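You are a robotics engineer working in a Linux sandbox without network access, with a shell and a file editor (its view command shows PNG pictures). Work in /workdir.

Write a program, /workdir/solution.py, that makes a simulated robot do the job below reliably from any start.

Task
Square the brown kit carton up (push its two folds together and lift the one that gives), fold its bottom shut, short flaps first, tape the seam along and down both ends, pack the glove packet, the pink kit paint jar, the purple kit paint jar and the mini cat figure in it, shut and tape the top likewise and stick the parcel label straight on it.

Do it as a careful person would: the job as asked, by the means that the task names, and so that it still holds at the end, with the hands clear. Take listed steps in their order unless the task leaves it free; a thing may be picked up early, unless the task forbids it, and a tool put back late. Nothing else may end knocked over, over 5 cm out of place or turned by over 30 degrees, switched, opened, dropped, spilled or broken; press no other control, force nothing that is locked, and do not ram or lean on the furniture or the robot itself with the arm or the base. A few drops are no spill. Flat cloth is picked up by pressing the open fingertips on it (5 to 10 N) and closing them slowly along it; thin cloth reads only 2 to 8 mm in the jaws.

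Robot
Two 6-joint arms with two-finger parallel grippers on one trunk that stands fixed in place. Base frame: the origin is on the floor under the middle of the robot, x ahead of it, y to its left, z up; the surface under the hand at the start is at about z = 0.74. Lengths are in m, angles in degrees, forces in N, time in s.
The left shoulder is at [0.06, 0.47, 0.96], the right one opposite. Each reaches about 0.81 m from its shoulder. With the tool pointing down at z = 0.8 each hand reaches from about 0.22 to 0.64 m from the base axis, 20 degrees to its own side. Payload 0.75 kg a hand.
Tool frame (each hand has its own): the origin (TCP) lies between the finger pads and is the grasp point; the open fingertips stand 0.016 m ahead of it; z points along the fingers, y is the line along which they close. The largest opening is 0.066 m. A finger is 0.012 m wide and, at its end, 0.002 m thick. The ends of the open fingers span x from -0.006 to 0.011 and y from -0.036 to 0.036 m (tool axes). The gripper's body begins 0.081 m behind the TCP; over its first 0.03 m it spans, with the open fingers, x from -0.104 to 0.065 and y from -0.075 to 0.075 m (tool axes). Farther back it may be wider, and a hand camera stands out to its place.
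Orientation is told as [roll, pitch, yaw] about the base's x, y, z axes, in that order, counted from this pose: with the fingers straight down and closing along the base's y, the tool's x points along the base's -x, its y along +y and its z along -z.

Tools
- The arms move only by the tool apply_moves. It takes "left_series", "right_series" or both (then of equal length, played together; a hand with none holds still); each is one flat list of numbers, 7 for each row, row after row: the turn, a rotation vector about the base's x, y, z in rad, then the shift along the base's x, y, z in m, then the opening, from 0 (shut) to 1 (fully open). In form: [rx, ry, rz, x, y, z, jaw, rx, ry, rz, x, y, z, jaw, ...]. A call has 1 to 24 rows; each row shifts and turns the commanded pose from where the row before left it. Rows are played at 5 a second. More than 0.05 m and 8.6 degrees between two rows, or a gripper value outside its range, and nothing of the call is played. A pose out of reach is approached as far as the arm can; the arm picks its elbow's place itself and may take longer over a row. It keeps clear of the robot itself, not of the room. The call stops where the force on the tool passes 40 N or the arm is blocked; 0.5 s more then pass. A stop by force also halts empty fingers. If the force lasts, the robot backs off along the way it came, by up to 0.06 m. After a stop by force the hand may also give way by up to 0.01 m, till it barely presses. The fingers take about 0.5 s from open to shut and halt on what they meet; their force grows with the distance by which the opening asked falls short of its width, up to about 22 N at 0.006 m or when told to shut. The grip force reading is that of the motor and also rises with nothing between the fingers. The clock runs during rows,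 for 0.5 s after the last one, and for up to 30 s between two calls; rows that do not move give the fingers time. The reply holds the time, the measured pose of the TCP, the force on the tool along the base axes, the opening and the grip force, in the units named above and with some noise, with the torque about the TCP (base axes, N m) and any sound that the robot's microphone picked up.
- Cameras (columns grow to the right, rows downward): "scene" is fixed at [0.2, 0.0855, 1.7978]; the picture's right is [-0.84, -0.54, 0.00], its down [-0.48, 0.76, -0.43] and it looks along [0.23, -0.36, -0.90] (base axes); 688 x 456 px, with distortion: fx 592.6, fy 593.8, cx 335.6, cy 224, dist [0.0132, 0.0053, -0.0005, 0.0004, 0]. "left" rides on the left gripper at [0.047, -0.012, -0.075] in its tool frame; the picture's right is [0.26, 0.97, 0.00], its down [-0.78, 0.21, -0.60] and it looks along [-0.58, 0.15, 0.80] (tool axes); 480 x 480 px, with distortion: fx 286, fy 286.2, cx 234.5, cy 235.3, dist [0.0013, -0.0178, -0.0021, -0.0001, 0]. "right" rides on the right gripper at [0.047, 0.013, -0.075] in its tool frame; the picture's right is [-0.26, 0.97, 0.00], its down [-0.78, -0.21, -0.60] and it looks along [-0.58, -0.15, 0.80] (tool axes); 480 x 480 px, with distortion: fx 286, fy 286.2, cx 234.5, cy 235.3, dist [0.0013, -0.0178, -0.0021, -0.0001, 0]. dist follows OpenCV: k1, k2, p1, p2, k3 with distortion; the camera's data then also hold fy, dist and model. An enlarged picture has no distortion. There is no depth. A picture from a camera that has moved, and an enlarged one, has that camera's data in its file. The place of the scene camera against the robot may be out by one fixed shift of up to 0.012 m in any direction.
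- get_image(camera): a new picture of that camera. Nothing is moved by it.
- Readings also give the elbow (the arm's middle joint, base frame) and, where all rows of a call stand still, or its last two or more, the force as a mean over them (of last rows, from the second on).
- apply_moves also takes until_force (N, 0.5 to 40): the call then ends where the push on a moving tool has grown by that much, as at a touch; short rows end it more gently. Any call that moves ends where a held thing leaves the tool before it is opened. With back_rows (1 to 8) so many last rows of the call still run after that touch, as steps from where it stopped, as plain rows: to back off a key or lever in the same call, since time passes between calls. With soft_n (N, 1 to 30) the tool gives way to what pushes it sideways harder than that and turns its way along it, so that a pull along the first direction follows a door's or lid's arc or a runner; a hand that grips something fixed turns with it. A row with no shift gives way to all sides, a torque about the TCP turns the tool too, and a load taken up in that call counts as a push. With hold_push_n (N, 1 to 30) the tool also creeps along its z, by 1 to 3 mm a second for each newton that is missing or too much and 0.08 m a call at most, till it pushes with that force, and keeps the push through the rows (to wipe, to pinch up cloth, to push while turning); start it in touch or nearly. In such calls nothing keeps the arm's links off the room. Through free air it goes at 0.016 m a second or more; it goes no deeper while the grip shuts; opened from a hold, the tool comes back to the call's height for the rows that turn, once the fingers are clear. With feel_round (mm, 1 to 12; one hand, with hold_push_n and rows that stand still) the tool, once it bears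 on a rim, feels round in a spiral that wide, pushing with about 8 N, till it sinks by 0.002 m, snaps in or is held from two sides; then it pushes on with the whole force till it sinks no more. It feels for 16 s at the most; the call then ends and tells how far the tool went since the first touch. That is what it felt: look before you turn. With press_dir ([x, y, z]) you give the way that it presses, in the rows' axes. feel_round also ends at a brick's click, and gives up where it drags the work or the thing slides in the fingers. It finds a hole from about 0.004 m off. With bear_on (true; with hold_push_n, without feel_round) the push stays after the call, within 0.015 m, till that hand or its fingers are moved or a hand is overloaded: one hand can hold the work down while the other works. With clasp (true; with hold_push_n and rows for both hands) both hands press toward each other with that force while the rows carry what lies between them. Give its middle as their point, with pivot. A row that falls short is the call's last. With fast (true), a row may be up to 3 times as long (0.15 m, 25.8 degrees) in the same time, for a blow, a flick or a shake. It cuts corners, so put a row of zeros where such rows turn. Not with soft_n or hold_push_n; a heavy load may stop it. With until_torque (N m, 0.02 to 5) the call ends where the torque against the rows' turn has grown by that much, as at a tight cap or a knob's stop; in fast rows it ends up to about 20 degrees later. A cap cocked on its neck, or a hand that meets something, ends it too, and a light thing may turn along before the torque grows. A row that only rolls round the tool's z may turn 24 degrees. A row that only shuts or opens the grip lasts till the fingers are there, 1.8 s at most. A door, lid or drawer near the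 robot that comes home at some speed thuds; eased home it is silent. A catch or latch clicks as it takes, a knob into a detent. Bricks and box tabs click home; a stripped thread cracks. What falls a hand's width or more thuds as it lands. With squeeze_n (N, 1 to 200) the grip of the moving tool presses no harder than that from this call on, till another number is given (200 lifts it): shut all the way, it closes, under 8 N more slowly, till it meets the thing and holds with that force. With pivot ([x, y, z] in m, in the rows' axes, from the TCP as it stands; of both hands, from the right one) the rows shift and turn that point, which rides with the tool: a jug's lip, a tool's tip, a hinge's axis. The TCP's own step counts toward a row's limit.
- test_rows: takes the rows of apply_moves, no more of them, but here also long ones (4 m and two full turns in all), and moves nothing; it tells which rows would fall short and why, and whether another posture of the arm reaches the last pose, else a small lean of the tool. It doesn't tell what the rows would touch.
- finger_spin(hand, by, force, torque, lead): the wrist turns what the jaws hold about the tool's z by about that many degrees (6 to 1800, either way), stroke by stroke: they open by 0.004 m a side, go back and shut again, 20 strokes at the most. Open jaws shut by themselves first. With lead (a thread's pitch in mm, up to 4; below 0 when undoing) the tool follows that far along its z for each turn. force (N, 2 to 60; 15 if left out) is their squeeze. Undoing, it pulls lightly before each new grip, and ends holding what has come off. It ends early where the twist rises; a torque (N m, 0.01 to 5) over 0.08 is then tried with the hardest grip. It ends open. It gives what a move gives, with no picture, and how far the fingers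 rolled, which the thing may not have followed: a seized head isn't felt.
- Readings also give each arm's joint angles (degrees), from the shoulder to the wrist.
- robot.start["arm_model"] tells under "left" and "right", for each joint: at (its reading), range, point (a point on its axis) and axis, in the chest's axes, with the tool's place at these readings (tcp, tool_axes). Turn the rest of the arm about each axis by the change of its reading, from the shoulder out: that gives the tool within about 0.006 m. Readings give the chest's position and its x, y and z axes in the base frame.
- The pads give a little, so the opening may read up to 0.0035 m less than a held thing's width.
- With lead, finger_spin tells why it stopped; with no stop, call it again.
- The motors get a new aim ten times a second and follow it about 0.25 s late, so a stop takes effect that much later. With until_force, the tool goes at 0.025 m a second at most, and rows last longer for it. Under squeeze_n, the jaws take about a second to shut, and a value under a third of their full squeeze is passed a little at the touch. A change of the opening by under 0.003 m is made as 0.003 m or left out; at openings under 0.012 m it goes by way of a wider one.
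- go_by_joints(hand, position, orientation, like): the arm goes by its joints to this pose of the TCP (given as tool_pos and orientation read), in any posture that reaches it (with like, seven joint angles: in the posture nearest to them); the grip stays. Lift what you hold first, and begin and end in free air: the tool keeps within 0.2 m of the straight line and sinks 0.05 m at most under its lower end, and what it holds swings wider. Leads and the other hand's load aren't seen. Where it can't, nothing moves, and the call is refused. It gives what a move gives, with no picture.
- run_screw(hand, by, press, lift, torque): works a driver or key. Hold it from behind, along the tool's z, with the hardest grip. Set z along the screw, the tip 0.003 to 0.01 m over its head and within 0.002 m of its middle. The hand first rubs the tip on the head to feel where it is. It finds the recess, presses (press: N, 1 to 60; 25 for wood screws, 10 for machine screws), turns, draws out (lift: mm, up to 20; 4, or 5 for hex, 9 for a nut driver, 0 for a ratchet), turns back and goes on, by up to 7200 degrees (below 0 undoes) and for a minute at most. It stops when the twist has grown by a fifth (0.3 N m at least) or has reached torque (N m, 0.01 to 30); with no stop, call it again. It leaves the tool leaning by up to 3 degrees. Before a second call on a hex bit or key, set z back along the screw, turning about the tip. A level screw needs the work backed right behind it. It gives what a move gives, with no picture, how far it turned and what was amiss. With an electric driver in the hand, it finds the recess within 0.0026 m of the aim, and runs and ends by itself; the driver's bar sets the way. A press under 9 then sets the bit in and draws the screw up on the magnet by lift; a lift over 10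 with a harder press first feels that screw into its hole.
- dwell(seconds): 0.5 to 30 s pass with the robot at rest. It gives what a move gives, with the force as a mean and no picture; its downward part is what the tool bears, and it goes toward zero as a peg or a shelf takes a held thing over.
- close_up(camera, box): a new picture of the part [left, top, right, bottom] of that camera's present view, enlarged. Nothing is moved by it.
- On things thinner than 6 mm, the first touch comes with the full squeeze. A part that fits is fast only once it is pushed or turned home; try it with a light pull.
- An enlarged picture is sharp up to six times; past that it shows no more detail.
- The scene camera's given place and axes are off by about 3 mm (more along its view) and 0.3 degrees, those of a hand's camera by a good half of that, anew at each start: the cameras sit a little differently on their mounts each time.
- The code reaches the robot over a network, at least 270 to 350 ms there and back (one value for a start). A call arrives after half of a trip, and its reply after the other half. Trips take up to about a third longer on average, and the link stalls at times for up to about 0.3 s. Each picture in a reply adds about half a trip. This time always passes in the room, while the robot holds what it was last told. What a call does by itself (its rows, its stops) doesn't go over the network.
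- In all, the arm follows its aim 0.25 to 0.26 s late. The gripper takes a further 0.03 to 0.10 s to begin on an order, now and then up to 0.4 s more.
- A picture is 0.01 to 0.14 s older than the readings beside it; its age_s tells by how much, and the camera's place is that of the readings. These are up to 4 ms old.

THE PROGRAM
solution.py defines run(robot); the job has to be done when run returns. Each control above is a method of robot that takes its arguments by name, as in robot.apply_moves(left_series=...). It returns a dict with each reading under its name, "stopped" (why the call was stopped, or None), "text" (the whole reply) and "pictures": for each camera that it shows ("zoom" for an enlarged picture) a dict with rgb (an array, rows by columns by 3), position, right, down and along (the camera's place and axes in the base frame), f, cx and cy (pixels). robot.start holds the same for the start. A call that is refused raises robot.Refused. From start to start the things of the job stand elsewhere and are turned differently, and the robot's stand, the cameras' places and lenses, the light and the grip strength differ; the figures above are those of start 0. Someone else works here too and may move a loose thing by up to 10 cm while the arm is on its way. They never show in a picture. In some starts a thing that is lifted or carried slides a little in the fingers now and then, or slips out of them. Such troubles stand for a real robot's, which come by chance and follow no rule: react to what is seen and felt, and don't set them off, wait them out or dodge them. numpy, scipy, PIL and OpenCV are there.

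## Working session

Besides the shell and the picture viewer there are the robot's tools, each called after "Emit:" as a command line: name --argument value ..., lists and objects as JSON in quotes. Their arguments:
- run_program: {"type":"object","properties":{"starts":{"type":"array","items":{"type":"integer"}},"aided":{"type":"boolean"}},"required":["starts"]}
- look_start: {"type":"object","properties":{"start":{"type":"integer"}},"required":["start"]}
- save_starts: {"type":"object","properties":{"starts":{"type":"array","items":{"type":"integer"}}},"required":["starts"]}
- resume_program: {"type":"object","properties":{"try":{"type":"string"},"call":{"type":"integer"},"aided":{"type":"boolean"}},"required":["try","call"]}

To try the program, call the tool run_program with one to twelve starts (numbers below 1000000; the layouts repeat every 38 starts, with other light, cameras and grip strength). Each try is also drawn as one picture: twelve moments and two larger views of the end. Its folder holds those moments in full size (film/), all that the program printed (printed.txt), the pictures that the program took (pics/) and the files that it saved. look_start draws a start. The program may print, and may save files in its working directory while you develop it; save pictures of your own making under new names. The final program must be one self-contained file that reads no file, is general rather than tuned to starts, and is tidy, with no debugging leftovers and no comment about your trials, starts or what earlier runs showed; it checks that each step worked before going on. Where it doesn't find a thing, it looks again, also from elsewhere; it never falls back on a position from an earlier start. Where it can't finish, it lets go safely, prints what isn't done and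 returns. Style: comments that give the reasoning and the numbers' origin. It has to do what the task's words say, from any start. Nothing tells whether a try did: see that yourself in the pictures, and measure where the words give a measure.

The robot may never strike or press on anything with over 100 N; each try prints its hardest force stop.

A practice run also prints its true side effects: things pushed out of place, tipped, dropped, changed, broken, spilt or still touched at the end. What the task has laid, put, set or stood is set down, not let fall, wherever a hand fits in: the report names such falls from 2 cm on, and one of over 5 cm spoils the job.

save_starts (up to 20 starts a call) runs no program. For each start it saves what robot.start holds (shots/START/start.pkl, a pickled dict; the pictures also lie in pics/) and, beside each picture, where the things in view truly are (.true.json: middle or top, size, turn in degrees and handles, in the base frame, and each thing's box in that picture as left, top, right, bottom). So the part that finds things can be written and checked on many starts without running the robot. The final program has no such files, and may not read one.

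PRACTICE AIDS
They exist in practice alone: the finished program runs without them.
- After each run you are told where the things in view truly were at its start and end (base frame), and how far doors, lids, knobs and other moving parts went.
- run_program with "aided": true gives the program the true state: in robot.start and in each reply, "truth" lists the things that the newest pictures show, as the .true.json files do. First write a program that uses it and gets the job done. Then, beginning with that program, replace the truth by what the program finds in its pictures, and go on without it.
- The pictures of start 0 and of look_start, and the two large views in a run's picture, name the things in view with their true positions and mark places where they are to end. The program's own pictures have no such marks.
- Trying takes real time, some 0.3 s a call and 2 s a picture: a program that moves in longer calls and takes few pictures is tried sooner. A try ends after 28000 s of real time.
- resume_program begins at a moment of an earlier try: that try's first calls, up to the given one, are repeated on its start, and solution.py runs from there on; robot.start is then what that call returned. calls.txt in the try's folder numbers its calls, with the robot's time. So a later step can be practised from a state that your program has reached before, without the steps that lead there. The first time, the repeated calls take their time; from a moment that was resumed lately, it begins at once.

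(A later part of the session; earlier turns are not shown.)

```bash
cd /workdir; for f in e13 e14 e15 e35 e36 e37 e41 e42 e44; do echo "#### $f"; cat exp/$f.py; done; cat dev/dry.py dev/layouts.py dev/data.py dev/lib.py dev/last.sh
```

```text
#### e13
def run(robot):
    b=Bot(robot,STATE); b.usecal()
    yaw=-90; e=rot(Z,yaw)@X; t=np.cross(Z,e); O=V(0.474,-0.105,TABLE)-0.11*e; C=O+0.185*e
    def P(a,z,c=0): return O+a*e+z*Z+c*t
    def W(tag): b.say(tag,['right']); log('    ',r3(b.left.force,0),r3(b.left.lag*1e3,0),r3(b.left.tcp[:3,3]-L[:3,3],4)); b.angles()
    def hand(tip,z,y,c):
        T=tool(tip,z,y); return shifted(T,-T[:3,:3]@V(*c))
    L=hand(P(0.12,0.0,-0.127),-Z+0.36*e+0.25*t,t,(0.008,0,0.016)); R=hand(P(0.385,0.0,-0.012),-Z-0.25*e,-t,(0.008,0,0.016))
    b.jump('left',shifted(L,0.06*Z-0.012*t)); b.jump('right',shifted(R,0.1*Z)); b.grip('left',0)
    b.move({'left':shifted(L,0.007*Z-0.012*t),'right':shifted(R,0.012*Z)}); b.settle(*HANDS); b.say('settled')
    b.by('left',t*0.018,speed=0.02); W('edge'); b.pic('left')
    b.by('left',-Z*0.018,speed=0.03); W('pin'); b.touch('right'); b.pic('left'); b.ck('pin')
    b.by('right',-e*0.010,speed=0.03); W('push')
    for a in range(5):
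        ok=b.by('right',Z*0.007-e*0.004,speed=0.03); W(f'a{a}'); b.ck(f'a{a}')
    b.look(C)
#### e14
def run(robot):
    b=Bot(robot,STATE)
    yaw=-88; e=rot(Z,yaw)@X; t=np.cross(Z,e); O=V(0.487,-0.108,TABLE)-0.11*e; C=O+0.185*e
    def W(tag): b.angles(tag+str(r3(b.right.lag*1e3,0))+str(r3(b.right.force,0)))
    def hand(tip,z,y,c):
        T=tool(tip,z,y); return shifted(T,-T[:3,:3]@V(*c))
    def R(th,out=0): 
        n=e*sin(th)-Z*cos(th)
        return hand(O+0.22*e+0.0035*Z+0.13*(e*cos(th)+Z*sin(th))+(0.0035+out)*n+0.01*t,-Z-0.3*e,-e,(0.003,0,0.016))
    b.go('right',shifted(R(60,0.02),0.05*Z+0.02*e),jaw=0); b.go('right',R(60,0.015))
    def to(*ths):
        b.go('right',[R(th) for th in ths],speed=0.07); W(f'th{ths[-1]}')
    to(70,80,90); to(100,110,120); to(130); to(110,100,90,80,70); b.look(C); to(80,90,100,110,120,130,140); to(120,100,90,80,70); to(80,90,100,110,120,130,140,150); b.look(C); to(130,110,100,90,80,70)
    b.ck('sq'); b.look(C); b.pic('scene')
#### e15
def run(robot):
    b=Bot(robot,STATE)
    def W(tag): b.say(tag,['right']); b.angles(); return sbox(b)
    b.look((0.45,-0.05,0.8),0.3); B=sbox(b)
    if B[2,3]<0.8: B=pose(V(0.503,-0.049,0.823),np.column_stack([rot(Z,-96)@X,-Z,rot(Z,-6)@X]))
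    e,f,t=B[:3,:3].T
    b.by('left',V(-0.03,0,0.05)); b.by('left',V(0,0.1,0.15)); b.jgo(left=tool((0.3,0.3,1.0),-Z,Y))
    b.by('right',V(-0.02,-0.08,0.12))
    tip=V(0.435,-0.052,0.905)
    G=hand(tip,t-0.5*e,-Z); log([r3(q,0) for q in postures('right',G)])
    b.right.aim=V(63,36,113,-133,66,68); b.jump('right',shifted(G,-0.07*t+0.12*Z)); b.grip('right',0.045); b.go('right',shifted(G,-0.07*t)); b.settle('right'); b.go('right',G); b.settle('right'); b.grip('right',0,rest=3); W('pinch'); b.ck('pinch')
    H=inv(B)@G
    B1=shifted(B,V(-0.08,-0.15,0.12))
    B2=pose(V(0.40,-0.2,0.93),np.column_stack([-Y,-X,-Z]))
    b.go('right',B1@H); W('up'); b.look(B1[:3,3],0.3); b.go('right',B2@H); W('vertical'); b.look(B2[:3,3],0.3); b.ck('air')
    b.by('right',-Z*0.064,speed=0.04); W('down'); b.grip('right',0.04,rest=3); W('open'); b.by('right',Z*0.07+V(0,-0.03,0)); W('away'); b.look(B2[:3,3],0.3); b.ck('stand')
#### e35
def run(robot):
    b=Bot(robot,STATE); C=V(0.39,-0.1,0.9); W=Wf(b); a=b.right
    D=0.078
    def hold(B,side,p,sg,off=0):
        out=SIDES[side][0]
        return B@fingers(out*(WIDTH/2+BOARD+off),-out*cos(p)-Z*sin(p),sg*X)
    def where(z,dry):
        if DRY: return dry
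        b.look(C,0.25); T=true_box(b); x=T[:3,0]*np.sign(-T[0,0]); B=pose((T[0,3],T[1,3],z),rot(Z,heading(x))); log('where',r3(B[:3,3]),round(heading(x)),'zdir',r3(T[:3,2],2),r3(T[2,3])); return B
    B0=where(0.917-D,pose((0.435,-0.06,0.917-D),rot(Z,168))); B1=pose((0.39,-0.14,0.917-D),rot(Z,178)); sg={'left':1,'right':-1}; SQ=-0.015
    b.move({s:[hold(B0,s,35,sg[s],0.02),hold(B0,s,35,sg[s],SQ),hold(B1,s,35,sg[s],SQ),hold(B1,s,35,sg[s],0.03)] for s in HANDS},speed=0.05); b.watch()
    B0=where(0.917-D,B1); PI=12
    b.move({s:hold(B0,s,PI,sg[s],0.012) for s in HANDS},jaws=dict(left=0.06,right=0.06)); b.settle(*HANDS)
    SQ=-0.018
    b.move({s:hold(B0,s,PI,sg[s],SQ) for s in HANDS},speed=0.04); b.watch(); b.ck('clasp')
    mid=pose((0.40,-0.13,0.92),rot(Z,178)); B1=pose((0.39,-0.12,0.8455-0.102+D),rot(Z,178)@rot(Y,180))
    S=[(shifted(B0,0.02*Z),PI)]+[(mid@pose(R=rot(Y,f)),PI*cos(f)) for f in range(0,181,15)]+[(shifted(B1,0.02*Z),-PI),(B1,-PI)]
    for i,j in ((0,2),(2,5),(5,8),(8,11),(11,14),(14,15),(15,16)):
        b.move({s:[hold(B,s,p,sg[s],SQ) for B,p in S[i:j]] for s in HANDS},speed=0.08,turn=25); b.watch()
        if not DRY:
            T=true_box(b); e=inv(S[j-1][0])@T; log('   box in plan',r3(e[:3,3]*1e3,0),r3(e[:3,0],2),r3(e[:3,2],2))
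        if i in (2,5,11): b.look(C,0.25)
    b.move({s:hold(shifted(B1,-0.005*Z),s,-PI,sg[s],SQ) for s in HANDS},speed=0.03); b.watch()
    b.move({s:hold(B1,s,-PI,sg[s],0.03) for s in HANDS},speed=0.04); where(0.8455,B1); b.angles(); b.ck('upright')
#### e36
def run(robot):
    b=Bot(robot,STATE); a=b.left
    b.look(V(0.5,0.1,0.8),0.3)
    t=b.truth['parcel label']; log(t); log(b.truth['label feeder'])
    K=rim2(b,pose((0.435,-0.06,0.917),rot(Z,168))); b.box=Box(K); b.box.flaps.update(near=90,far=90,left=90,right=90)
    d=rot(Z,t['yaw']+90)@X; E=V(*t['centre'])-0.057*d
    F=b.truth['label feeder']
    obs=[(pose(F['centre'],rot(Z,F['yaw'])),F['size'])]+[(pose(u['centre'],rot(Z,u['yaw'])),u['size']) for k,u in b.truth.items() if 'jar' in k or 'cat' in k or 'glove' in k]
    log([(k,u['centre']) for k,u in b.truth.items() if 'jar' in k or 'cat' in k or 'glove' in k])
    def path(tilt,yaw,sg):
        z=rot(Z,yaw)@d*cos(tilt)-Z*sin(tilt)
        T=fingers(E+0.016*d,z,sg*Z); return [shifted(T,-0.05*z),T]
    o=b.best('left',path,P((20,30),(0,),(1,-1)),obs+b.box.parts(),0.02)
    A,T=path(*o)
    b.travel('left',A,obs+b.box.parts(),0.025); b.settle('left'); b.pic('left')
    b.go('left',T,speed=0.04); b.settle('left'); b.say('at',['left']); b.pic('left'); b.look(E,0.08); b.ck('prelabel')
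    b.grip('left',0,rest=3); b.pic('left'); b.say('shut',['left']); log(b.truth['parcel label'])
    for k in range(3):
        b.by('left',-0.02*d+0.02*Z,speed=0.04); b.say('peel',['left']); b.look(E,0.1); log(b.truth['parcel label'])
    b.by('left',0.08*Z); b.pic('left'); b.look(a.tcp[:3,3]+0.04*d,0.1); log(b.truth['parcel label']); b.say('up',['left']); b.ck('label')
#### e37
def run(robot):
    b=Bot(robot,STATE); a=b.left
    K=pose((0.403,-0.095,0.917),rot(Z,153)); R=K[:3,:3]; b.box=Box(K); b.box.flaps.update(near=90,far=90,left=90,right=90)
    top=BOARD; y=-0.037; far=V(-0.057,y,top)
    def lab(tag,pic=True):
        b.look(at(K,(0,y,0)),0.11); t=b.truth['parcel label']; log(tag,'label',r3(1e3*at(inv(K),V(*t['centre'])),0),t['yaw'],t['tilt'],t['foot_top_z'],'L',r3(R.T@b.left.lag*1e3,0),'R',r3(R.T@b.right.lag*1e3,0))
    def L(a,tilt,r=0.096,up=0,back=0): return K@fingers(far+V(r*cos(a)+back,0,r*sin(a)+0.003+up),-X*cos(tilt)-Z*sin(tilt),Z)
    def Rt(x,yy,lean,aside,turn,off=0): return K@fingers((x,yy,top+off),-(Z+Y*tan(lean)-X*tan(aside)),rot(Z,turn)@X)
    b.travel('left',L(32,20,up=0.04),b.around(),0); b.settle('left'); lab('above')
    b.go('left',L(32,20,0.094),speed=0.04); lab('touch')
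    b.move({'left':[L(20,22,0.095),L(10,24),L(1,26)]},speed=0.03); lab('laid')
    o=b.best('right',lambda *o:[Rt(-0.02,y,*o,0.03),Rt(-0.02,y,*o)],P((10,25,35),(0,15,30),range(0,360,45)),b.around(HANDS),0)
    b.travel('right',Rt(-0.02,y,*o,0.03),b.around(),0); b.settle('right'); b.go('right',Rt(-0.02,y,*o,-0.008),speed=0.04); lab('press'); b.ck('pressed')
    b.grip('left',0.012,rest=2); lab('open')
    b.go('left',L(1,26,up=0.007,back=0.012),speed=0.02); lab('back1')
    b.go('left',L(1,26,up=0.007,back=0.03),speed=0.02); lab('back2')
    b.go('left',L(1,26,up=0.03,back=0.09)); lab('back3')
    b.go('right',Rt(-0.02,y,*o,0.01),speed=0.04); b.go('right',Rt(0.045,y,*o,0.02)); lab('off'); b.go('right',Rt(0.045,y,*o,-0.008),speed=0.04); b.go('right',Rt(0.045,y,*o,0.05)); b.by('right',-0.1*Y); lab('end'); log(b.truth['parcel label']); b.ck('stuck')
#### e41
def run(robot):
    b=Aid(robot,STATE)
    b.move({'right':shifted(b.right.goal,0.03*Z)})
    b.pin([vec(x,-0.079,0.002) for x in (0,0.02)],(30,),(0,180),['left']); b.say('pin')
    b.fold_short({'right':'far'},last=152); b.find_box(); b.fold_short({'right':'near'},last=152); b.find_box(); b.inbox(); b.shift('left',0.08*Z); b.ck('shorts')
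    b.fold_long(); b.find_box(); b.ck('long')
    b.take_gun(); b.hold_seam(); b.find_box(); b.ck('held')
#### e42
def run(robot):
    b=Aid(robot,STATE)
    try: b.tape()
    except Trouble as e: log('TROUBLE',e)
    log(b.heard); b.ck('taped'); b.find_box()
    b.return_gun(); b.shift("left",0.06*Z); K=b.box.frame
    b.travel('left',view_pose('left',at(K,(0.22,-0.06,0.08)),at(K,(0.11,0,0.02)),-Z),b.around(),0.066); b.pic('left');b.ck('free')
#### e44
def run(robot):
    b=Aid(robot,STATE)
    for h in HANDS+HANDS:
        if norm(b.arms[h].goal[:3,3]-HOME[h][:3,3])>0.001: b.jump(h,ik(h,HOME[h]))
    b.tag='wide'; b.pic('scene')
    for c,r in (((0.45,-0.23,0.74),0.25),((0.45,0.17,0.77),0.22)):
        b.tag='zoom'
        try: b.look(c,r)
        except Exception as e: log('zoom',e)
    for h in HANDS:
        for e,t,r in SURVEY[h]:
            b.travel(h,b.aim_camera(h,e,(*t,TABLE),r),[]); b.tag='survey'; b.pic(h)
        b.travel(h,HOME[h],[])
    b.ck('survey')
    try: b.tsurvey()
    except KeyError as e: log('no truth',e); return
    for name in SIZES:
        frame=b.things[name][0]
        for h in HANDS:
            P_=[shifted(frame@pose(R=rot(Z,y))@tool(HOLDS[name][0]*Z,rot(Y,l)@-Z,Y),0.085*Z) for l in (0,20,-20,35,-35) for y in (0,180)]
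            P_=[T for T in P_ if b.rate(h,[[T]],b.around())[0]>0.012]
            if P_: break
        else: log('no hover',name); continue
        b.travel(h,P_[0],b.around()); b.tag='hover '+name; b.pic(h); b.shift(h,0.04*Z)
        if h=='right': b.travel(h,HOME[h],b.around())
        elif name==CAT or b.things[list(SIZES)[min(3,list(SIZES).index(name)+1)]][0][1,3]<0.05: b.travel(h,HOME[h],b.around())
    b.travel('right',b.right.true_pose(b.over_gun(b.gun_home,[0.09])[0]),b.around()); b.tag='hover gun'; b.pic('right')
    b.travel('right',HOME['right'],b.around()); b.tag='wide'; b.pic('scene')
"""dry.py start: runs solution.py against a kinematic stand-in (no physics) to catch code errors and unreachable poses"""
import sys,os,pickle,json,numpy as np
from scipy.spatial.transform import Rotation as Rot
s=int(sys.argv[1]); st=pickle.load(open(f'/workdir/shots/{s}/start.pkl','rb'))
T={}
for c in ('scene','left','right'):
    for t in json.load(open(f'/workdir/shots/{s}/pics/000_{c}.true.json'))['things']: T[t['name']+str(t.get('centre'))]=t
st['truth']=list(T.values())
K=G={}; exec(compile(open('/workdir/solution.py').read(),'solution.py','exec'),G)
if G.get('STATE'): st['truth']=[dict(t,name=k) for k,t in G['STATE']['truth'].items()]
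G['DRY']=True
K['FRICTION'][:]=0; K['SAG'][:]=0
class Robot:
    class Refused(Exception): pass
    def __init__(s):
        s.start=st; s.rd=dict(st); s.n=0; s.bad=0; s.rows=0
        s.cmd={h:K['rpy'](s.rd[h+'_tool_pos'],s.rd[h+'_orientation']) for h in ('left','right')}
        if G.get('STATE'):
            for h,a in G['STATE']['arms'].items(): s.rd[h+'_joint angles']=np.insert(a['q'],2,0); s.put(h,a['sent'])
    def put(s,h,T):
        q0=np.delete(s.rd[h+'_joint angles'],2); q=K['ik'](h,T); s.cmd[h]=T
        if q is None or np.abs(q-q0).max()>25 or abs(q[4])<10:
            s.bad+=1
            if s.bad<12: print('call',s.n,h,'BAD',K['r3'](T[:3,3]),'from',K['r3'](q0,0),'to',None if q is None else K['r3'](q,0))
        if q is not None: s.rd[h+'_joint angles']=list(np.insert(q,2,0))
        s.rd[h+'_tool_pos']=list(T[:3,3]); s.rd[h+'_orientation']=Rot.from_matrix(T[:3,:3]@K['DOWN'].T).as_euler('xyz',degrees=True)
    def reply(s): s.n+=1; return dict(s.rd,text='',stopped=None,pictures=dict(st['pictures'],zoom=st['pictures']['scene']),truth=st['truth'])
    def apply_moves(s,left_series=None,right_series=None,**k):
        s.rows+=len(left_series or right_series)//7
        for h,r in (('left',left_series),('right',right_series)):
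            for row in np.reshape(r or [],(-1,7)):
                assert np.linalg.norm(row[:3])<=np.radians(8.6) and np.linalg.norm(row[3:6])<=0.05
                s.put(h,K['pose'](s.cmd[h][:3,3]+row[3:6],Rot.from_rotvec(row[:3]).as_matrix()@s.cmd[h][:3,:3])); s.rd[h+'_grip_width']=row[6]*0.066
        return dict(s.reply(),pictures={})
    def go_by_joints(s,hand,position,orientation,like=None):
        if like: s.rd[hand+'_joint angles']=like
        s.put(hand,K['rpy'](position,orientation)); return dict(s.reply(),pictures={})
    def __getattr__(s,n): return lambda **k:s.reply()
os.makedirs('/tmp/dry',exist_ok=True); os.chdir('/tmp/dry'); open('log.txt','w').close()
r=Robot(); G['run'](r); print('dry ok',r.n,'calls',r.rows,'rows',r.bad,'bad')
exec(open('/workdir/dev/lib.py').read())
import json
def things(s):
    T={}
    for c in ('scene','left','right'):
        for t in json.load(open(f'/workdir/shots/{s}/pics/000_{c}.true.json'))['things']: T[t['name']+str(t.get('centre'))]=t
    return list(T.values())
if __name__=='__main__':
    S=215; tiles=[]
    for s in range(38):
        im=np.full((150,330,3),255,np.uint8)
        px=lambda p:(int((0.7-p[1])*S),int((0.85-p[0])*S))
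        def rect(c,yaw,a,b,col,th=1):
            R=rot(Z,yaw); cv2.polylines(im,[np.array([px(V(c[0],c[1],0)+R@V(i*a/2,j*b/2,0)) for i,j in ((1,1),(1,-1),(-1,-1),(-1,1))])],True,col,th)
        cv2.line(im,px((0.25,1)),px((0.25,-1)),(180,180,180)); cv2.line(im,px((0.25,0)),px((0.85,0)),(220,220,220))
        for sh in SHOULDER.values(): cv2.circle(im,px(sh),int(0.585*S),(200,230,200))
        for t in things(s):
            n,c=t['name'],t.get('centre')
            if n=='brown kit carton': e=rot(Z,t['yaw'])@X; rect(V(*c)+0.075*e,t['yaw'],0.37,0.25,(30,90,160),2)
            elif 'jar' in n: cv2.circle(im,px(c),5,(200,0,200),-1)
            elif 'cat' in n: rect(c,t['yaw'],0.048,0.031,(0,0,0),2)
            elif 'glove' in n: rect(c,t['yaw'],0.09,0.048,(220,80,0),2)
            elif 'feeder' in n: rect(c,t['yaw'],0.12,0.118,(60,60,60),2)
            elif n=='parcel label': rect(c,t['yaw'],0.076,0.114,(0,170,0))
            elif 'gun' in n: rect(c,t['yaw'],0.3,0.125,(0,0,255))
        cv2.putText(im,str(s),(2,14),0,0.5,(0,0,0)); cv2.rectangle(im,(0,0),(329,149),(0,0,0)); tiles.append(im)
    tiles+=[tiles[0]*0]*2
    cv2.imwrite('/workdir/v/a.png',np.vstack([np.hstack(tiles[i:i+5]) for i in range(0,40,5)]))
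import glob,json,os,time
def shots(run): return [pickle.load(open(f,'rb')) for f in sorted(glob.glob(f'/workdir/runs/{run}/shot_*.pkl'))]
def mont(ims,cols,w,out='/workdir/v/a.png'):
    ims=[cv2.resize(np.clip(i,0,255).astype(np.uint8),(w,int(i.shape[0]*w/i.shape[1])),interpolation=cv2.INTER_AREA) for i in ims]
    ims=[np.dstack([i]*3) if i.ndim==2 else i for i in ims]
    rows=[ims[k:k+cols] for k in range(0,len(ims),cols)]; o=[]
    for r in rows:
        R_=np.zeros((max(i.shape[0] for i in r),cols*w,3),np.uint8)
        for k,i in enumerate(r): R_[:i.shape[0],k*w:(k+1)*w]=i
        o.append(R_)
    cv2.imwrite(out,np.vstack(o)[...,::-1])
def load(run):
    """Eyes with the views of a survey run, the truth, the shots"""
    start=int(run.split('start')[1]); st=pickle.load(open(f'/workdir/shots/{start}/start.pkl','rb')) if start<38 else None
    class R: pass
    R.start=st; b=Eyes(R); S=shots(run); T={}
    for s in S:
        for t in s['truth'] or []: T[t['name']+(str(t['centre']) if 'jar' in t['name'] else '')]=t
    def view(s):
        for h in HANDS: b.arms[h].q=s['q'][h]; b.arms[h].width=s['w'][h]
        v=b.view(s['pic'],s['cam'] if s['cam'] in HANDS else None); v.tag=s['tag']; return v
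    return b,view,S,T
RUNS=[os.path.basename(d) for d in sorted(glob.glob('/workdir/runs/079_*'),key=lambda d:int(d.split('start')[1]))]
def calibrated(run):
    b,view,S,T=load(run); c=pickle.load(open(f'/workdir/runs/{run}/cal.pkl','rb'))
    for h in HANDS: b.arms[h].__dict__.update(c['arms'][h])
    b.__dict__.update(c['own']); F={}
    for k,t in T.items():
        if 'centre' in t and 'yaw' in t: F[k]=c['gauge']@pose(t['centre'],rot(Z,t['yaw']))
    return b,[view(s) for s in S],F
def rect(v,K,z,half,n=160,im=None):
    a=np.linspace(-half,half,n); x,y=np.meshgrid(a,-a); P_=at(K,np.stack([x,y,0*x+z],-1)); c,w=v.look_up(v.rgb if im is None else im,P_)
    return c*(0.4+0.6*(w[...,None] if c.ndim==3 else w)),w.mean()
import glob as _g
for _f in sorted(_g.glob('/workdir/src/[a-x]_*.py')): exec(compile(open(_f).read(),_f,'exec'))
np.set_printoptions(precision=3,suppress=True,linewidth=170)
exec(open('/workdir/dev/data.py').read())
#!/bin/bash
# last.sh cols width [from] : log + montage of the newest run's own pictures
d=$(ls -d runs/* | sort | tail -1); echo $d; cat $d/log.txt | cut -c1-260 | tail -${LINES_:-60}
f=$(ls $d/pics/*.png | grep -v /000_ | tail -n ${3:-12}); [ -n "$f" ] && python3 dev/mont.py v/a.png $1 $2 $f
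```

```bash
cd /workdir; for r in 029 030 031 034 037; do echo "#### $r"; d=$(ls -d runs/${r}*); awk '/^def run/{p=1} p' $d/solution.py | cut -c1-260; done; cat dev/v1.py dev/v2.py dev/v3.py; df -h /workdir | tail -1; du -sh runs
```

```text
#### 029
def run(robot):
    b=Bot(robot,STATE)
    yaw=-90; e=rot(Z,yaw)@X; t=np.cross(Z,e); O=V(0.482,-0.111,TABLE)-0.11*e; C=O+0.185*e
    def P(a,z,c=0): return O+a*e+z*Z+c*t
    def W(tag): b.say(tag,['right']); log('    ',r3(b.left.force,0),r3(b.left.lag*1e3,0),r3(b.left.tcp[:3,3],4)); b.angles()
    b.pic('right')
    b.by('right',Z*0.02,speed=0.03); b.by('right',-t*0.085); b.by('right',-Z*0.008,speed=0.03); W('up')
    b.by('right',-e*0.020,speed=0.03); W('in'); b.pic('right'); b.ck(f'in')
    for a in range(6):
        ok=b.by('right',Z*0.007-e*0.0015,speed=0.03); W(f'a{a}'); b.ck(f'a{a}')
    b.look(C); b.pic('left'); b.pic('right')
#### 030
def run(robot):
    b=Bot(robot,STATE)
    yaw=-90; e=rot(Z,yaw)@X; t=np.cross(Z,e); O=V(0.482,-0.111,TABLE)-0.11*e; C=O+0.185*e
    def P(a,z,c=0): return O+a*e+z*Z+c*t
    def W(tag): b.say(tag,['right']); log('    ',r3(b.left.force,0),r3(b.left.lag*1e3,0),r3(b.left.tcp[:3,3],4)); b.angles()
    b.pic('right')
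    tip=at(b.left.tcp,V(0.008,0,0.016))
    T=turned(b.left.tcp,e,22,tip); log(r3(T[:3,2]))
    b.go('left',shifted(T,b.left.goal[:3,3]-b.left.tcp[:3,3]+0.003*t),turn=15); W('lean'); b.pic('left')
    for a in range(7):
        ok=b.by('right',Z*0.007-e*0.0015,speed=0.03); W(f'a{a}'); b.ck(f'a{a}')
    b.look(C); b.pic('left'); b.pic('right')
#### 031
def run(robot):
    b=Bot(robot,STATE)
    yaw=-90; e=rot(Z,yaw)@X; t=np.cross(Z,e); O=V(0.484,-0.108,TABLE)-0.11*e; C=O+0.185*e
    def W(tag): b.angles(tag+str(r3(b.right.lag*1e3,0))+str(r3(b.right.force,0)))
    b.look(C)
    for a in range(7):
        ok=b.by('right',-Z*0.007+e*0.0015,speed=0.03); W(f'd{a}')
    for a in range(7):
        ok=b.by('right',Z*0.007-e*0.0015,speed=0.03); W(f'u{a}')
    G=b.right.goal
    arc=lambda th:0.15*(e*cos(th)+Z*sin(th))
    for th in range(30,71,10):
        b.go('right',shifted(G,arc(th)-arc(21)),speed=0.05); W(f'th{th}'); b.ck(f'th{th}')
    b.look(C); b.pic('left'); b.pic('right')
#### 034
def run(robot):
    b=Bot(robot,STATE)
    yaw=-89; e=rot(Z,yaw)@X; t=np.cross(Z,e); O=V(0.485,-0.106,TABLE)-0.11*e; C=O+0.185*e
    def W(tag): b.angles(tag+str(r3(b.right.lag*1e3,0))+str(r3(b.right.force,0)))
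    b.look(C)
    c=V(0.006,-0.002,0.016); tip=at(b.left.tcp,c)
    L=tool(tip,-Z+1.0*t+0.4*e,t); L=shifted(L,-L[:3,:3]@c)
    b.go('left',shifted(L,-0.017*Z+0.002*t),turn=15); b.say('pin'); W('repin')
    G=b.right.goal
    arc=lambda th:0.15*(e*cos(th)+Z*sin(th))
    def to(*ths):
        b.go('right',[shifted(G,arc(th)-arc(29)) for th in ths],speed=0.07); W(f'th{ths[-1]}')
    to(40,50); to(60,70); to(80,90); b.ck('t90'); b.look(C)
    to(80,70); to(60,50); to(40,30); b.look(C)
    to(40,50,60,70,80,90); to(100,110); to(120); b.ck('t120'); b.look(C); to(110,100); to(90,80); to(70,60); to(50,40); b.ck('back')
    b.look(C); b.pic('left'); b.pic('right')
#### 037
def run(robot):
    b=Bot(robot,STATE)
    yaw=-88; e=rot(Z,yaw)@X; t=np.cross(Z,e); O=V(0.487,-0.108,TABLE)-0.11*e; C=O+0.185*e
    def W(tag): b.angles(tag+str(r3(b.right.lag*1e3,0))+str(r3(b.right.force,0)))
    def hand(tip,z,y,c):
        T=tool(tip,z,y); return shifted(T,-T[:3,:3]@V(*c))
    def R(th,out=0): 
        n=e*sin(th)-Z*cos(th)
        return hand(O+0.22*e+0.0035*Z+0.13*(e*cos(th)+Z*sin(th))+(0.0035+out)*n+0.01*t,-Z-0.3*e,-e,(0.003,0,0.016))
    b.go('right',shifted(R(60,0.02),0.05*Z+0.02*e),jaw=0); b.go('right',R(60,0.015))
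    def to(*ths):
        b.go('right',[R(th) for th in ths],speed=0.07); W(f'th{ths[-1]}')
    to(70,80,90); to(100,110,120); to(130); to(110,100,90,80,70); b.look(C); to(80,90,100,110,120,130,140); to(120,100,90,80,70); to(80,90,100,110,120,130,140,150); b.look(C); to(130,110,100,90,80,70)
    b.ck('sq'); b.look(C); b.pic('scene')
exec(open('/workdir/dev/lib.py').read())
import sys
def truth_flat(T):
    t=T['brown kit carton left wall']; e=rot(Z,T['brown kit carton inside']['yaw'])@X
    c=V(*T['brown kit carton']['centre']) if 'brown kit carton' in T else V(*t['centre'])+0.035*e
    return pose(V(c[0],c[1],TABLE)-0.11*e,rot(Z,heading(e)))
def cal(run):
    b,view,S,T=load(run); t0=time.time()
    views=[view(s) for s in S if s['tag'] in ('zoom','survey')]; wide=view(S[0])
    G=grid(0); b.flat=search([wide]*4+views,FLAT,TABLE,range(-150,-29,5),G[...,0]<0.66); F0=b.flat; t1=time.time()
    ok=b.calibrate(views); F=truth_flat(T); p,M,steps=b.fit
    print(run,ok,r3(1e3*(F0-F)[:2,3],0),r3(1e3*(b.flat-F)[:2,3],0),round(wrap(heading(b.flat[:3,0])-heading(F[:3,0])),1),'sc',r3(p[3:6],0),'L',r3(p[9:15],1),'R',r3(p[27:33],1),round(t1-t0,1),round(time.time()-t1,1))
    print('    ',' '.join(f"{len(m)}:{np.median(np.abs(m)) if len(m) else 0:.2f}" for m in M))
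    pickle.dump(dict(arms={h:dict(zero=b.arms[h].zero,base=b.arms[h].base) for h in HANDS},own=dict(flat=b.flat,overhead_fix=b.overhead_fix,mount_fix=b.mount_fix),gauge=b.flat@inv(F)),open(f'/workdir/runs/{run}/cal.pkl','wb'))
if __name__=='__main__':
    for run in RUNS: cal(run)
exec(open('/workdir/dev/lib.py').read())
import sys
def truthF(F,name,T):
    if name in (PINK,PURPLE): return min((K for k,K in F.items() if 'jar' in k),key=lambda K:norm(K[:3,3]-T[:3,3]))
    if name==GUN: return F['red tape gun']@pose((0.0365,0.009,0))
    return F[{PACKET:'glove packet',FEEDER:'parcel label',CAT:'mini cat figure'}[name]]
def err(F,name,T):
    K=truthF(F,name,T); e=r3(1e3*at(inv(K),T[:3,3])[:2],0)
    return f"{e[0]},{e[1]}"+('' if name in (PINK,PURPLE) else f",{wrap(heading(T[:3,0])-heading(K[:3,0]),180 if name==CAT else 360):.0f}")
if __name__=='__main__':
  for run in RUNS:
    b,W,F=calibrated(run); W0=[v for v in W if v.tag in ('zoom','survey')]+W[:1]; out=[run[4:]]; t0=time.time()
    for name,(h,yaws,pat) in LOOKS.items():
        T=search(W0,pat,TABLE+h,yaws,grid(0)[...,0]<0.69); T=refine(lambda T:likeness(W0,pat,T)[0],T,3)
        out.append(f"| {name[:4]} {likeness(W0,pat,T)[0]:.2f} {err(F,name,T)}")
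        H=[v for v in W if v.tag.startswith('hover') and likeness([v],pat,T)[1]>0.9 and norm(v.T[:3,3]-T[:3,3])<0.23]
        for v in H[:1]:
            T=refine(lambda T:likeness([v],pat,T)[0],T,3); out.append(f"({likeness([v],pat,T)[0]:.2f} {err(F,name,T)})")
    print(*out,round(time.time()-t0))
__name__='x'; exec(open('/workdir/dev/v2.py').read())
for run in RUNS:
    b,W,F=calibrated(run); W0=[v for v in W if v.tag in ('zoom','survey')]; t0=time.time()
    K=F['mini cat figure']
    M=np.prod([plan(W0,'relief',TABLE+h) for h in (0.03,0.045,0.06)],0)**(1/3); g=grid(TABLE+0.0385)
    others=[(T,s) for T,s in [(F['glove packet'],SIZES[PACKET]),(F['parcel label']@pose((0,0.014,0)),(0.12,0.145,0.2))]+[(T,SIZES[PINK]) for k,T in F.items() if 'jar' in k]]
    for T,s in others: M[(np.abs(at(inv(T),g)[...,:2])<np.array(s[:2])/2+0.008).all(-1)]=0
    M[(g[...,0]>0.67)|(g[...,0]<0.26)]=0
    pk=np.argwhere((M==ndimage.maximum_filter(M,9))&(M>0)); pk=sorted(pk,key=lambda i:-M[tuple(i)])[:4]; out=[]
    for i in pk:
        sc,T=match_figure(W0,CAT_PARTS,g[tuple(i)],range(0,180,30),0.02)
        out.append(f"{M[tuple(i)]:.2f} {sc:.2f} {err(F,CAT,T)} |")
    for v in W:
        if v.tag=='hover cat figure':
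            sc,T=match_figure([v],CAT_PARTS,K[:3,3],range(0,360,10)); out.append(f'hover {sc:.2f} {err(F,CAT,T)}')
    print(run[4:],*out,round(time.time()-t0))
/dev/vda        252G  2.8G   79G   4% /
1.1G	runs
```

```bash
cd /workdir; python3 dev/layouts.py; cat runs/034*/log.txt | cut -c1-200; cat runs/037*/log.txt | cut -c1-200
```

```text
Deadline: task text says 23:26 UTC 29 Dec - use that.
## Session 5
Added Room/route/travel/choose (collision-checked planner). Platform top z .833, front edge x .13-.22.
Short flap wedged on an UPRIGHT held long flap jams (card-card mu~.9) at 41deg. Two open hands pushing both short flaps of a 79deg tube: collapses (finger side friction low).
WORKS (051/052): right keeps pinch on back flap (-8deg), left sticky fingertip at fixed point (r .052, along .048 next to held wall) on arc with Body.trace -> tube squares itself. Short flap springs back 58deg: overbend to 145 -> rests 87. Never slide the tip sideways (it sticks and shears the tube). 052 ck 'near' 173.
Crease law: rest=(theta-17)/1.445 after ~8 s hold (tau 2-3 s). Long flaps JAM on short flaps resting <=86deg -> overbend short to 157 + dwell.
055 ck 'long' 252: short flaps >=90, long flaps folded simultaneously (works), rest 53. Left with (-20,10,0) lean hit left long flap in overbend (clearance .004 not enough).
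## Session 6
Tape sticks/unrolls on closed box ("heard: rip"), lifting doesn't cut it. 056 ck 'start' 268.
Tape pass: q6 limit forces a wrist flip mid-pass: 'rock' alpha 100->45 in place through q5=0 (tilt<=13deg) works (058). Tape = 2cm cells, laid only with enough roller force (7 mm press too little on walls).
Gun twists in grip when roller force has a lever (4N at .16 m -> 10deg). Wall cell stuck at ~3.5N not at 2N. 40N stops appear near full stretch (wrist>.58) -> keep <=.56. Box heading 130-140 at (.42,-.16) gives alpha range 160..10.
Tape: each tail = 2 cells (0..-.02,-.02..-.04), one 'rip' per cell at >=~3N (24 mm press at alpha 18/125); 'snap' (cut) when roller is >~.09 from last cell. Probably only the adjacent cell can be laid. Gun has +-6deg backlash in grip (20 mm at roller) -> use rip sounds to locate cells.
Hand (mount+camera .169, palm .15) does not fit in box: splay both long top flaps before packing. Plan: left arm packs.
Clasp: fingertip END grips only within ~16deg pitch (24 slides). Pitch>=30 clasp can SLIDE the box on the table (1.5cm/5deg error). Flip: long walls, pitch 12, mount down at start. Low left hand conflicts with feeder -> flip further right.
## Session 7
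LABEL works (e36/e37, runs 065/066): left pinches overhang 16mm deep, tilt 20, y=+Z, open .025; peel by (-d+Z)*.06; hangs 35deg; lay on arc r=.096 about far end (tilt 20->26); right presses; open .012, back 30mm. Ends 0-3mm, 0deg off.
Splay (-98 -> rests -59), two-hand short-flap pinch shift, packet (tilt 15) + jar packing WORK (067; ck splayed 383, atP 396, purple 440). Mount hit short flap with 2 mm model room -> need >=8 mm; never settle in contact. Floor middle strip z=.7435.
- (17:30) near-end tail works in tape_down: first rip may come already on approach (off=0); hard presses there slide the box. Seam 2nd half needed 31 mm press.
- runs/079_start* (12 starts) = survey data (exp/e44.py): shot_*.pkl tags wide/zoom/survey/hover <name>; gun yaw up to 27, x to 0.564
79 pin l [0.352, -0.131, 0.76] lag [2, -6, 18] [-1, -1, -1] F [-4, 14, 12] w 0.0 q [74, 64, 55, -56, 42, 29]
79 pin r [0.381, -0.325, 0.847] lag [1, -1, 0] [0, 0, 0] F [1, -2, -9] w 0.0659 q [7, 14, 126, 45, 49, -33]
79 repin[1, -1, 0][1, -2, -9] bb=-1.1 bt=0.0 back=149.3 fb=-1.3 lb=0.4 left=30.7 rb=2.9 rt=-0.0 right=30.7 [([0.486, -0.108, 0.742], -89.0, 1)]
80 th50[1, -1, -2][0, -1, -7] bb=-1.1 bt=0.0 back=129.4 fb=-1.4 lb=0.4 left=50.6 rb=4.9 rt=-0.0 right=50.6 [([0.486, -0.108, 0.742], -89.0, 1)]
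81 th70[0, -1, -2][1, -2, -7] bb=-1.1 bt=0.0 back=109.5 fb=-2.0 lb=0.4 left=70.5 rb=6.5 rt=-0.0 right=70.5 [([0.486, -0.108, 0.743], -89.0, 1)]
82 th90[1, -2, 0][-6, -6, -1] bb=-1.1 bt=0.0 back=88.5 fb=-2.4 lb=0.4 left=91.5 rb=6.5 rt=-0.0 right=91.5 [([0.486, -0.108, 0.743], -89.0, 1)]
CK t90 82
84 th70[0, 1, 0][8, 3, -3] bb=-1.1 bt=0.0 back=106.8 fb=-0.0 lb=0.4 left=73.2 rb=4.3 rt=-0.0 right=73.2 [([0.486, -0.108, 0.742], -89.0, 0)]
85 th50[-1, 1, 0][2, 1, 4] bb=-1.1 bt=0.0 back=127.4 fb=-0.0 lb=0.4 left=52.6 rb=2.7 rt=-0.0 right=52.6 [([0.486, -0.108, 0.742], -89.0, 0)]
86 th30[1, 0, 0][2, 0, 4] bb=-1.1 bt=0.0 back=145.2 fb=-0.0 lb=0.4 left=34.8 rb=1.4 rt=-0.0 right=34.8 [([0.486, -0.108, 0.742], -89.0, 0)]
88 th90[2, -1, 0][-6, -5, 2] bb=-1.1 bt=0.0 back=88.8 fb=-0.0 lb=0.4 left=91.2 rb=0.9 rt=-0.0 right=91.2 [([0.486, -0.108, 0.742], -89.0, 0)]
89 th110[1, -3, 1][-6, -8, -2] bb=-1.7 bt=0.0 back=69.8 fb=-0.1 lb=0.4 left=110.2 rb=0.9 rt=-0.0 right=110.2 [([0.486, -0.108, 0.742], -89.0, 0)]
90 th120[3, -2, 2][-4, -6, 1] bb=-1.8 bt=0.0 back=59.4 fb=-1.2 ft=1.0 lb=0.4 left=120.6 rb=0.9 right=120.6 [([0.486, -0.108, 0.742], -89.0, 1)]
CK t120 90
92 th100[0, -2, -2][6, 5, -4] bb=-1.8 bt=0.0 back=79.8 fb=-0.0 lb=0.4 left=100.2 rb=0.9 rt=-0.0 right=100.2 [([0.486, -0.108, 0.742], -89.0, 0)]
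93 th80[0, 0, 2][7, 4, -3] bb=-1.7 bt=0.0 back=98.6 fb=-0.0 lb=0.4 left=81.4 rb=0.9 rt=-0.0 right=81.4 [([0.486, -0.108, 0.742], -89.0, 0)]
94 th60[0, 2, 3][2, 1, 2] bb=-1.3 bt=0.0 back=117.6 fb=-0.0 lb=0.4 left=62.4 rb=0.9 rt=-0.0 right=62.4 [([0.486, -0.108, 0.742], -89.0, 0)]
95 th40[0, 1, 1][0, 0, 5] bb=-1.1 bt=0.0 back=138.2 fb=-0.0 lb=0.4 left=41.8 rb=-1.2 rt=-0.0 right=41.8 [([0.486, -0.108, 0.742], -89.0, 0)]
CK back 95
101 th90[1, 0, 3][-10, -5, 0] bb=-4.3 bt=0.1 back=89.0 fb=-11.8 ft=2.5 lb=0.4 lt=0.7 rb=0.6 rt=0.0 right=91.0 [([0.487, -0.108, 0.748], -88.0, 4)]
102 th120[3, -1, 4][-7, -6, 1] bb=-4.3 bt=0.1 back=59.7 fb=-11.7 ft=2.5 lb=0.4 lt=0.7 rb=0.6 rt=0.0 right=120.3 [([0.487, -0.108, 0.748], -88.0, 4)]
103 th130[3, -1, 3][-10, -8, 2] bb=-4.3 bt=0.1 back=49.2 fb=-11.7 ft=2.5 lb=0.4 lt=1.6 rb=0.6 rt=0.0 right=130.8 [([0.487, -0.108, 0.748], -88.0, 4)]
104 th70[0, 1, 0][11, 4, -2] bb=-4.3 bt=0.1 back=104.6 fb=-10.0 ft=2.3 lb=0.4 lt=1.4 rb=0.6 rt=0.0 right=75.4 [([0.487, -0.108, 0.747], -88.0, 4)]
106 th140[5, -5, 11][-12, -13, 8] bb=-4.3 bt=0.1 back=45.0 fb=-9.2 ft=4.0 lb=0.4 rb=0.6 rt=-1.0 right=135.0 [([0.489, -0.105, 0.745], -87.0, 4)]
107 th70[0, 1, -1][11, 4, -2] bb=-4.3 bt=0.1 back=97.3 fb=-9.2 lb=0.4 left=82.7 rb=0.6 rt=-1.0 right=82.7 [([0.489, -0.104, 0.746], -87.0, 4)]
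108 th150[5, -2, 9][-8, -9, 3] bb=-4.3 bt=0.1 back=52.5 fb=-7.3 ft=2.4 lt=2.6 left=127.5 rb=0.6 rt=-1.0 right=127.5 [([0.499, -0.046, 0.748], -96.0, 3)]
110 th70[-1, 2, -1][10, 4, -2] bb=-4.3 bt=0.1 back=97.3 fb=-9.8 ft=2.1 lb=0.4 lt=1.3 rb=0.6 rt=-1.0 right=82.7 [([0.5, -0.039, 0.747], -96.0, 4)]
CK sq 110
```

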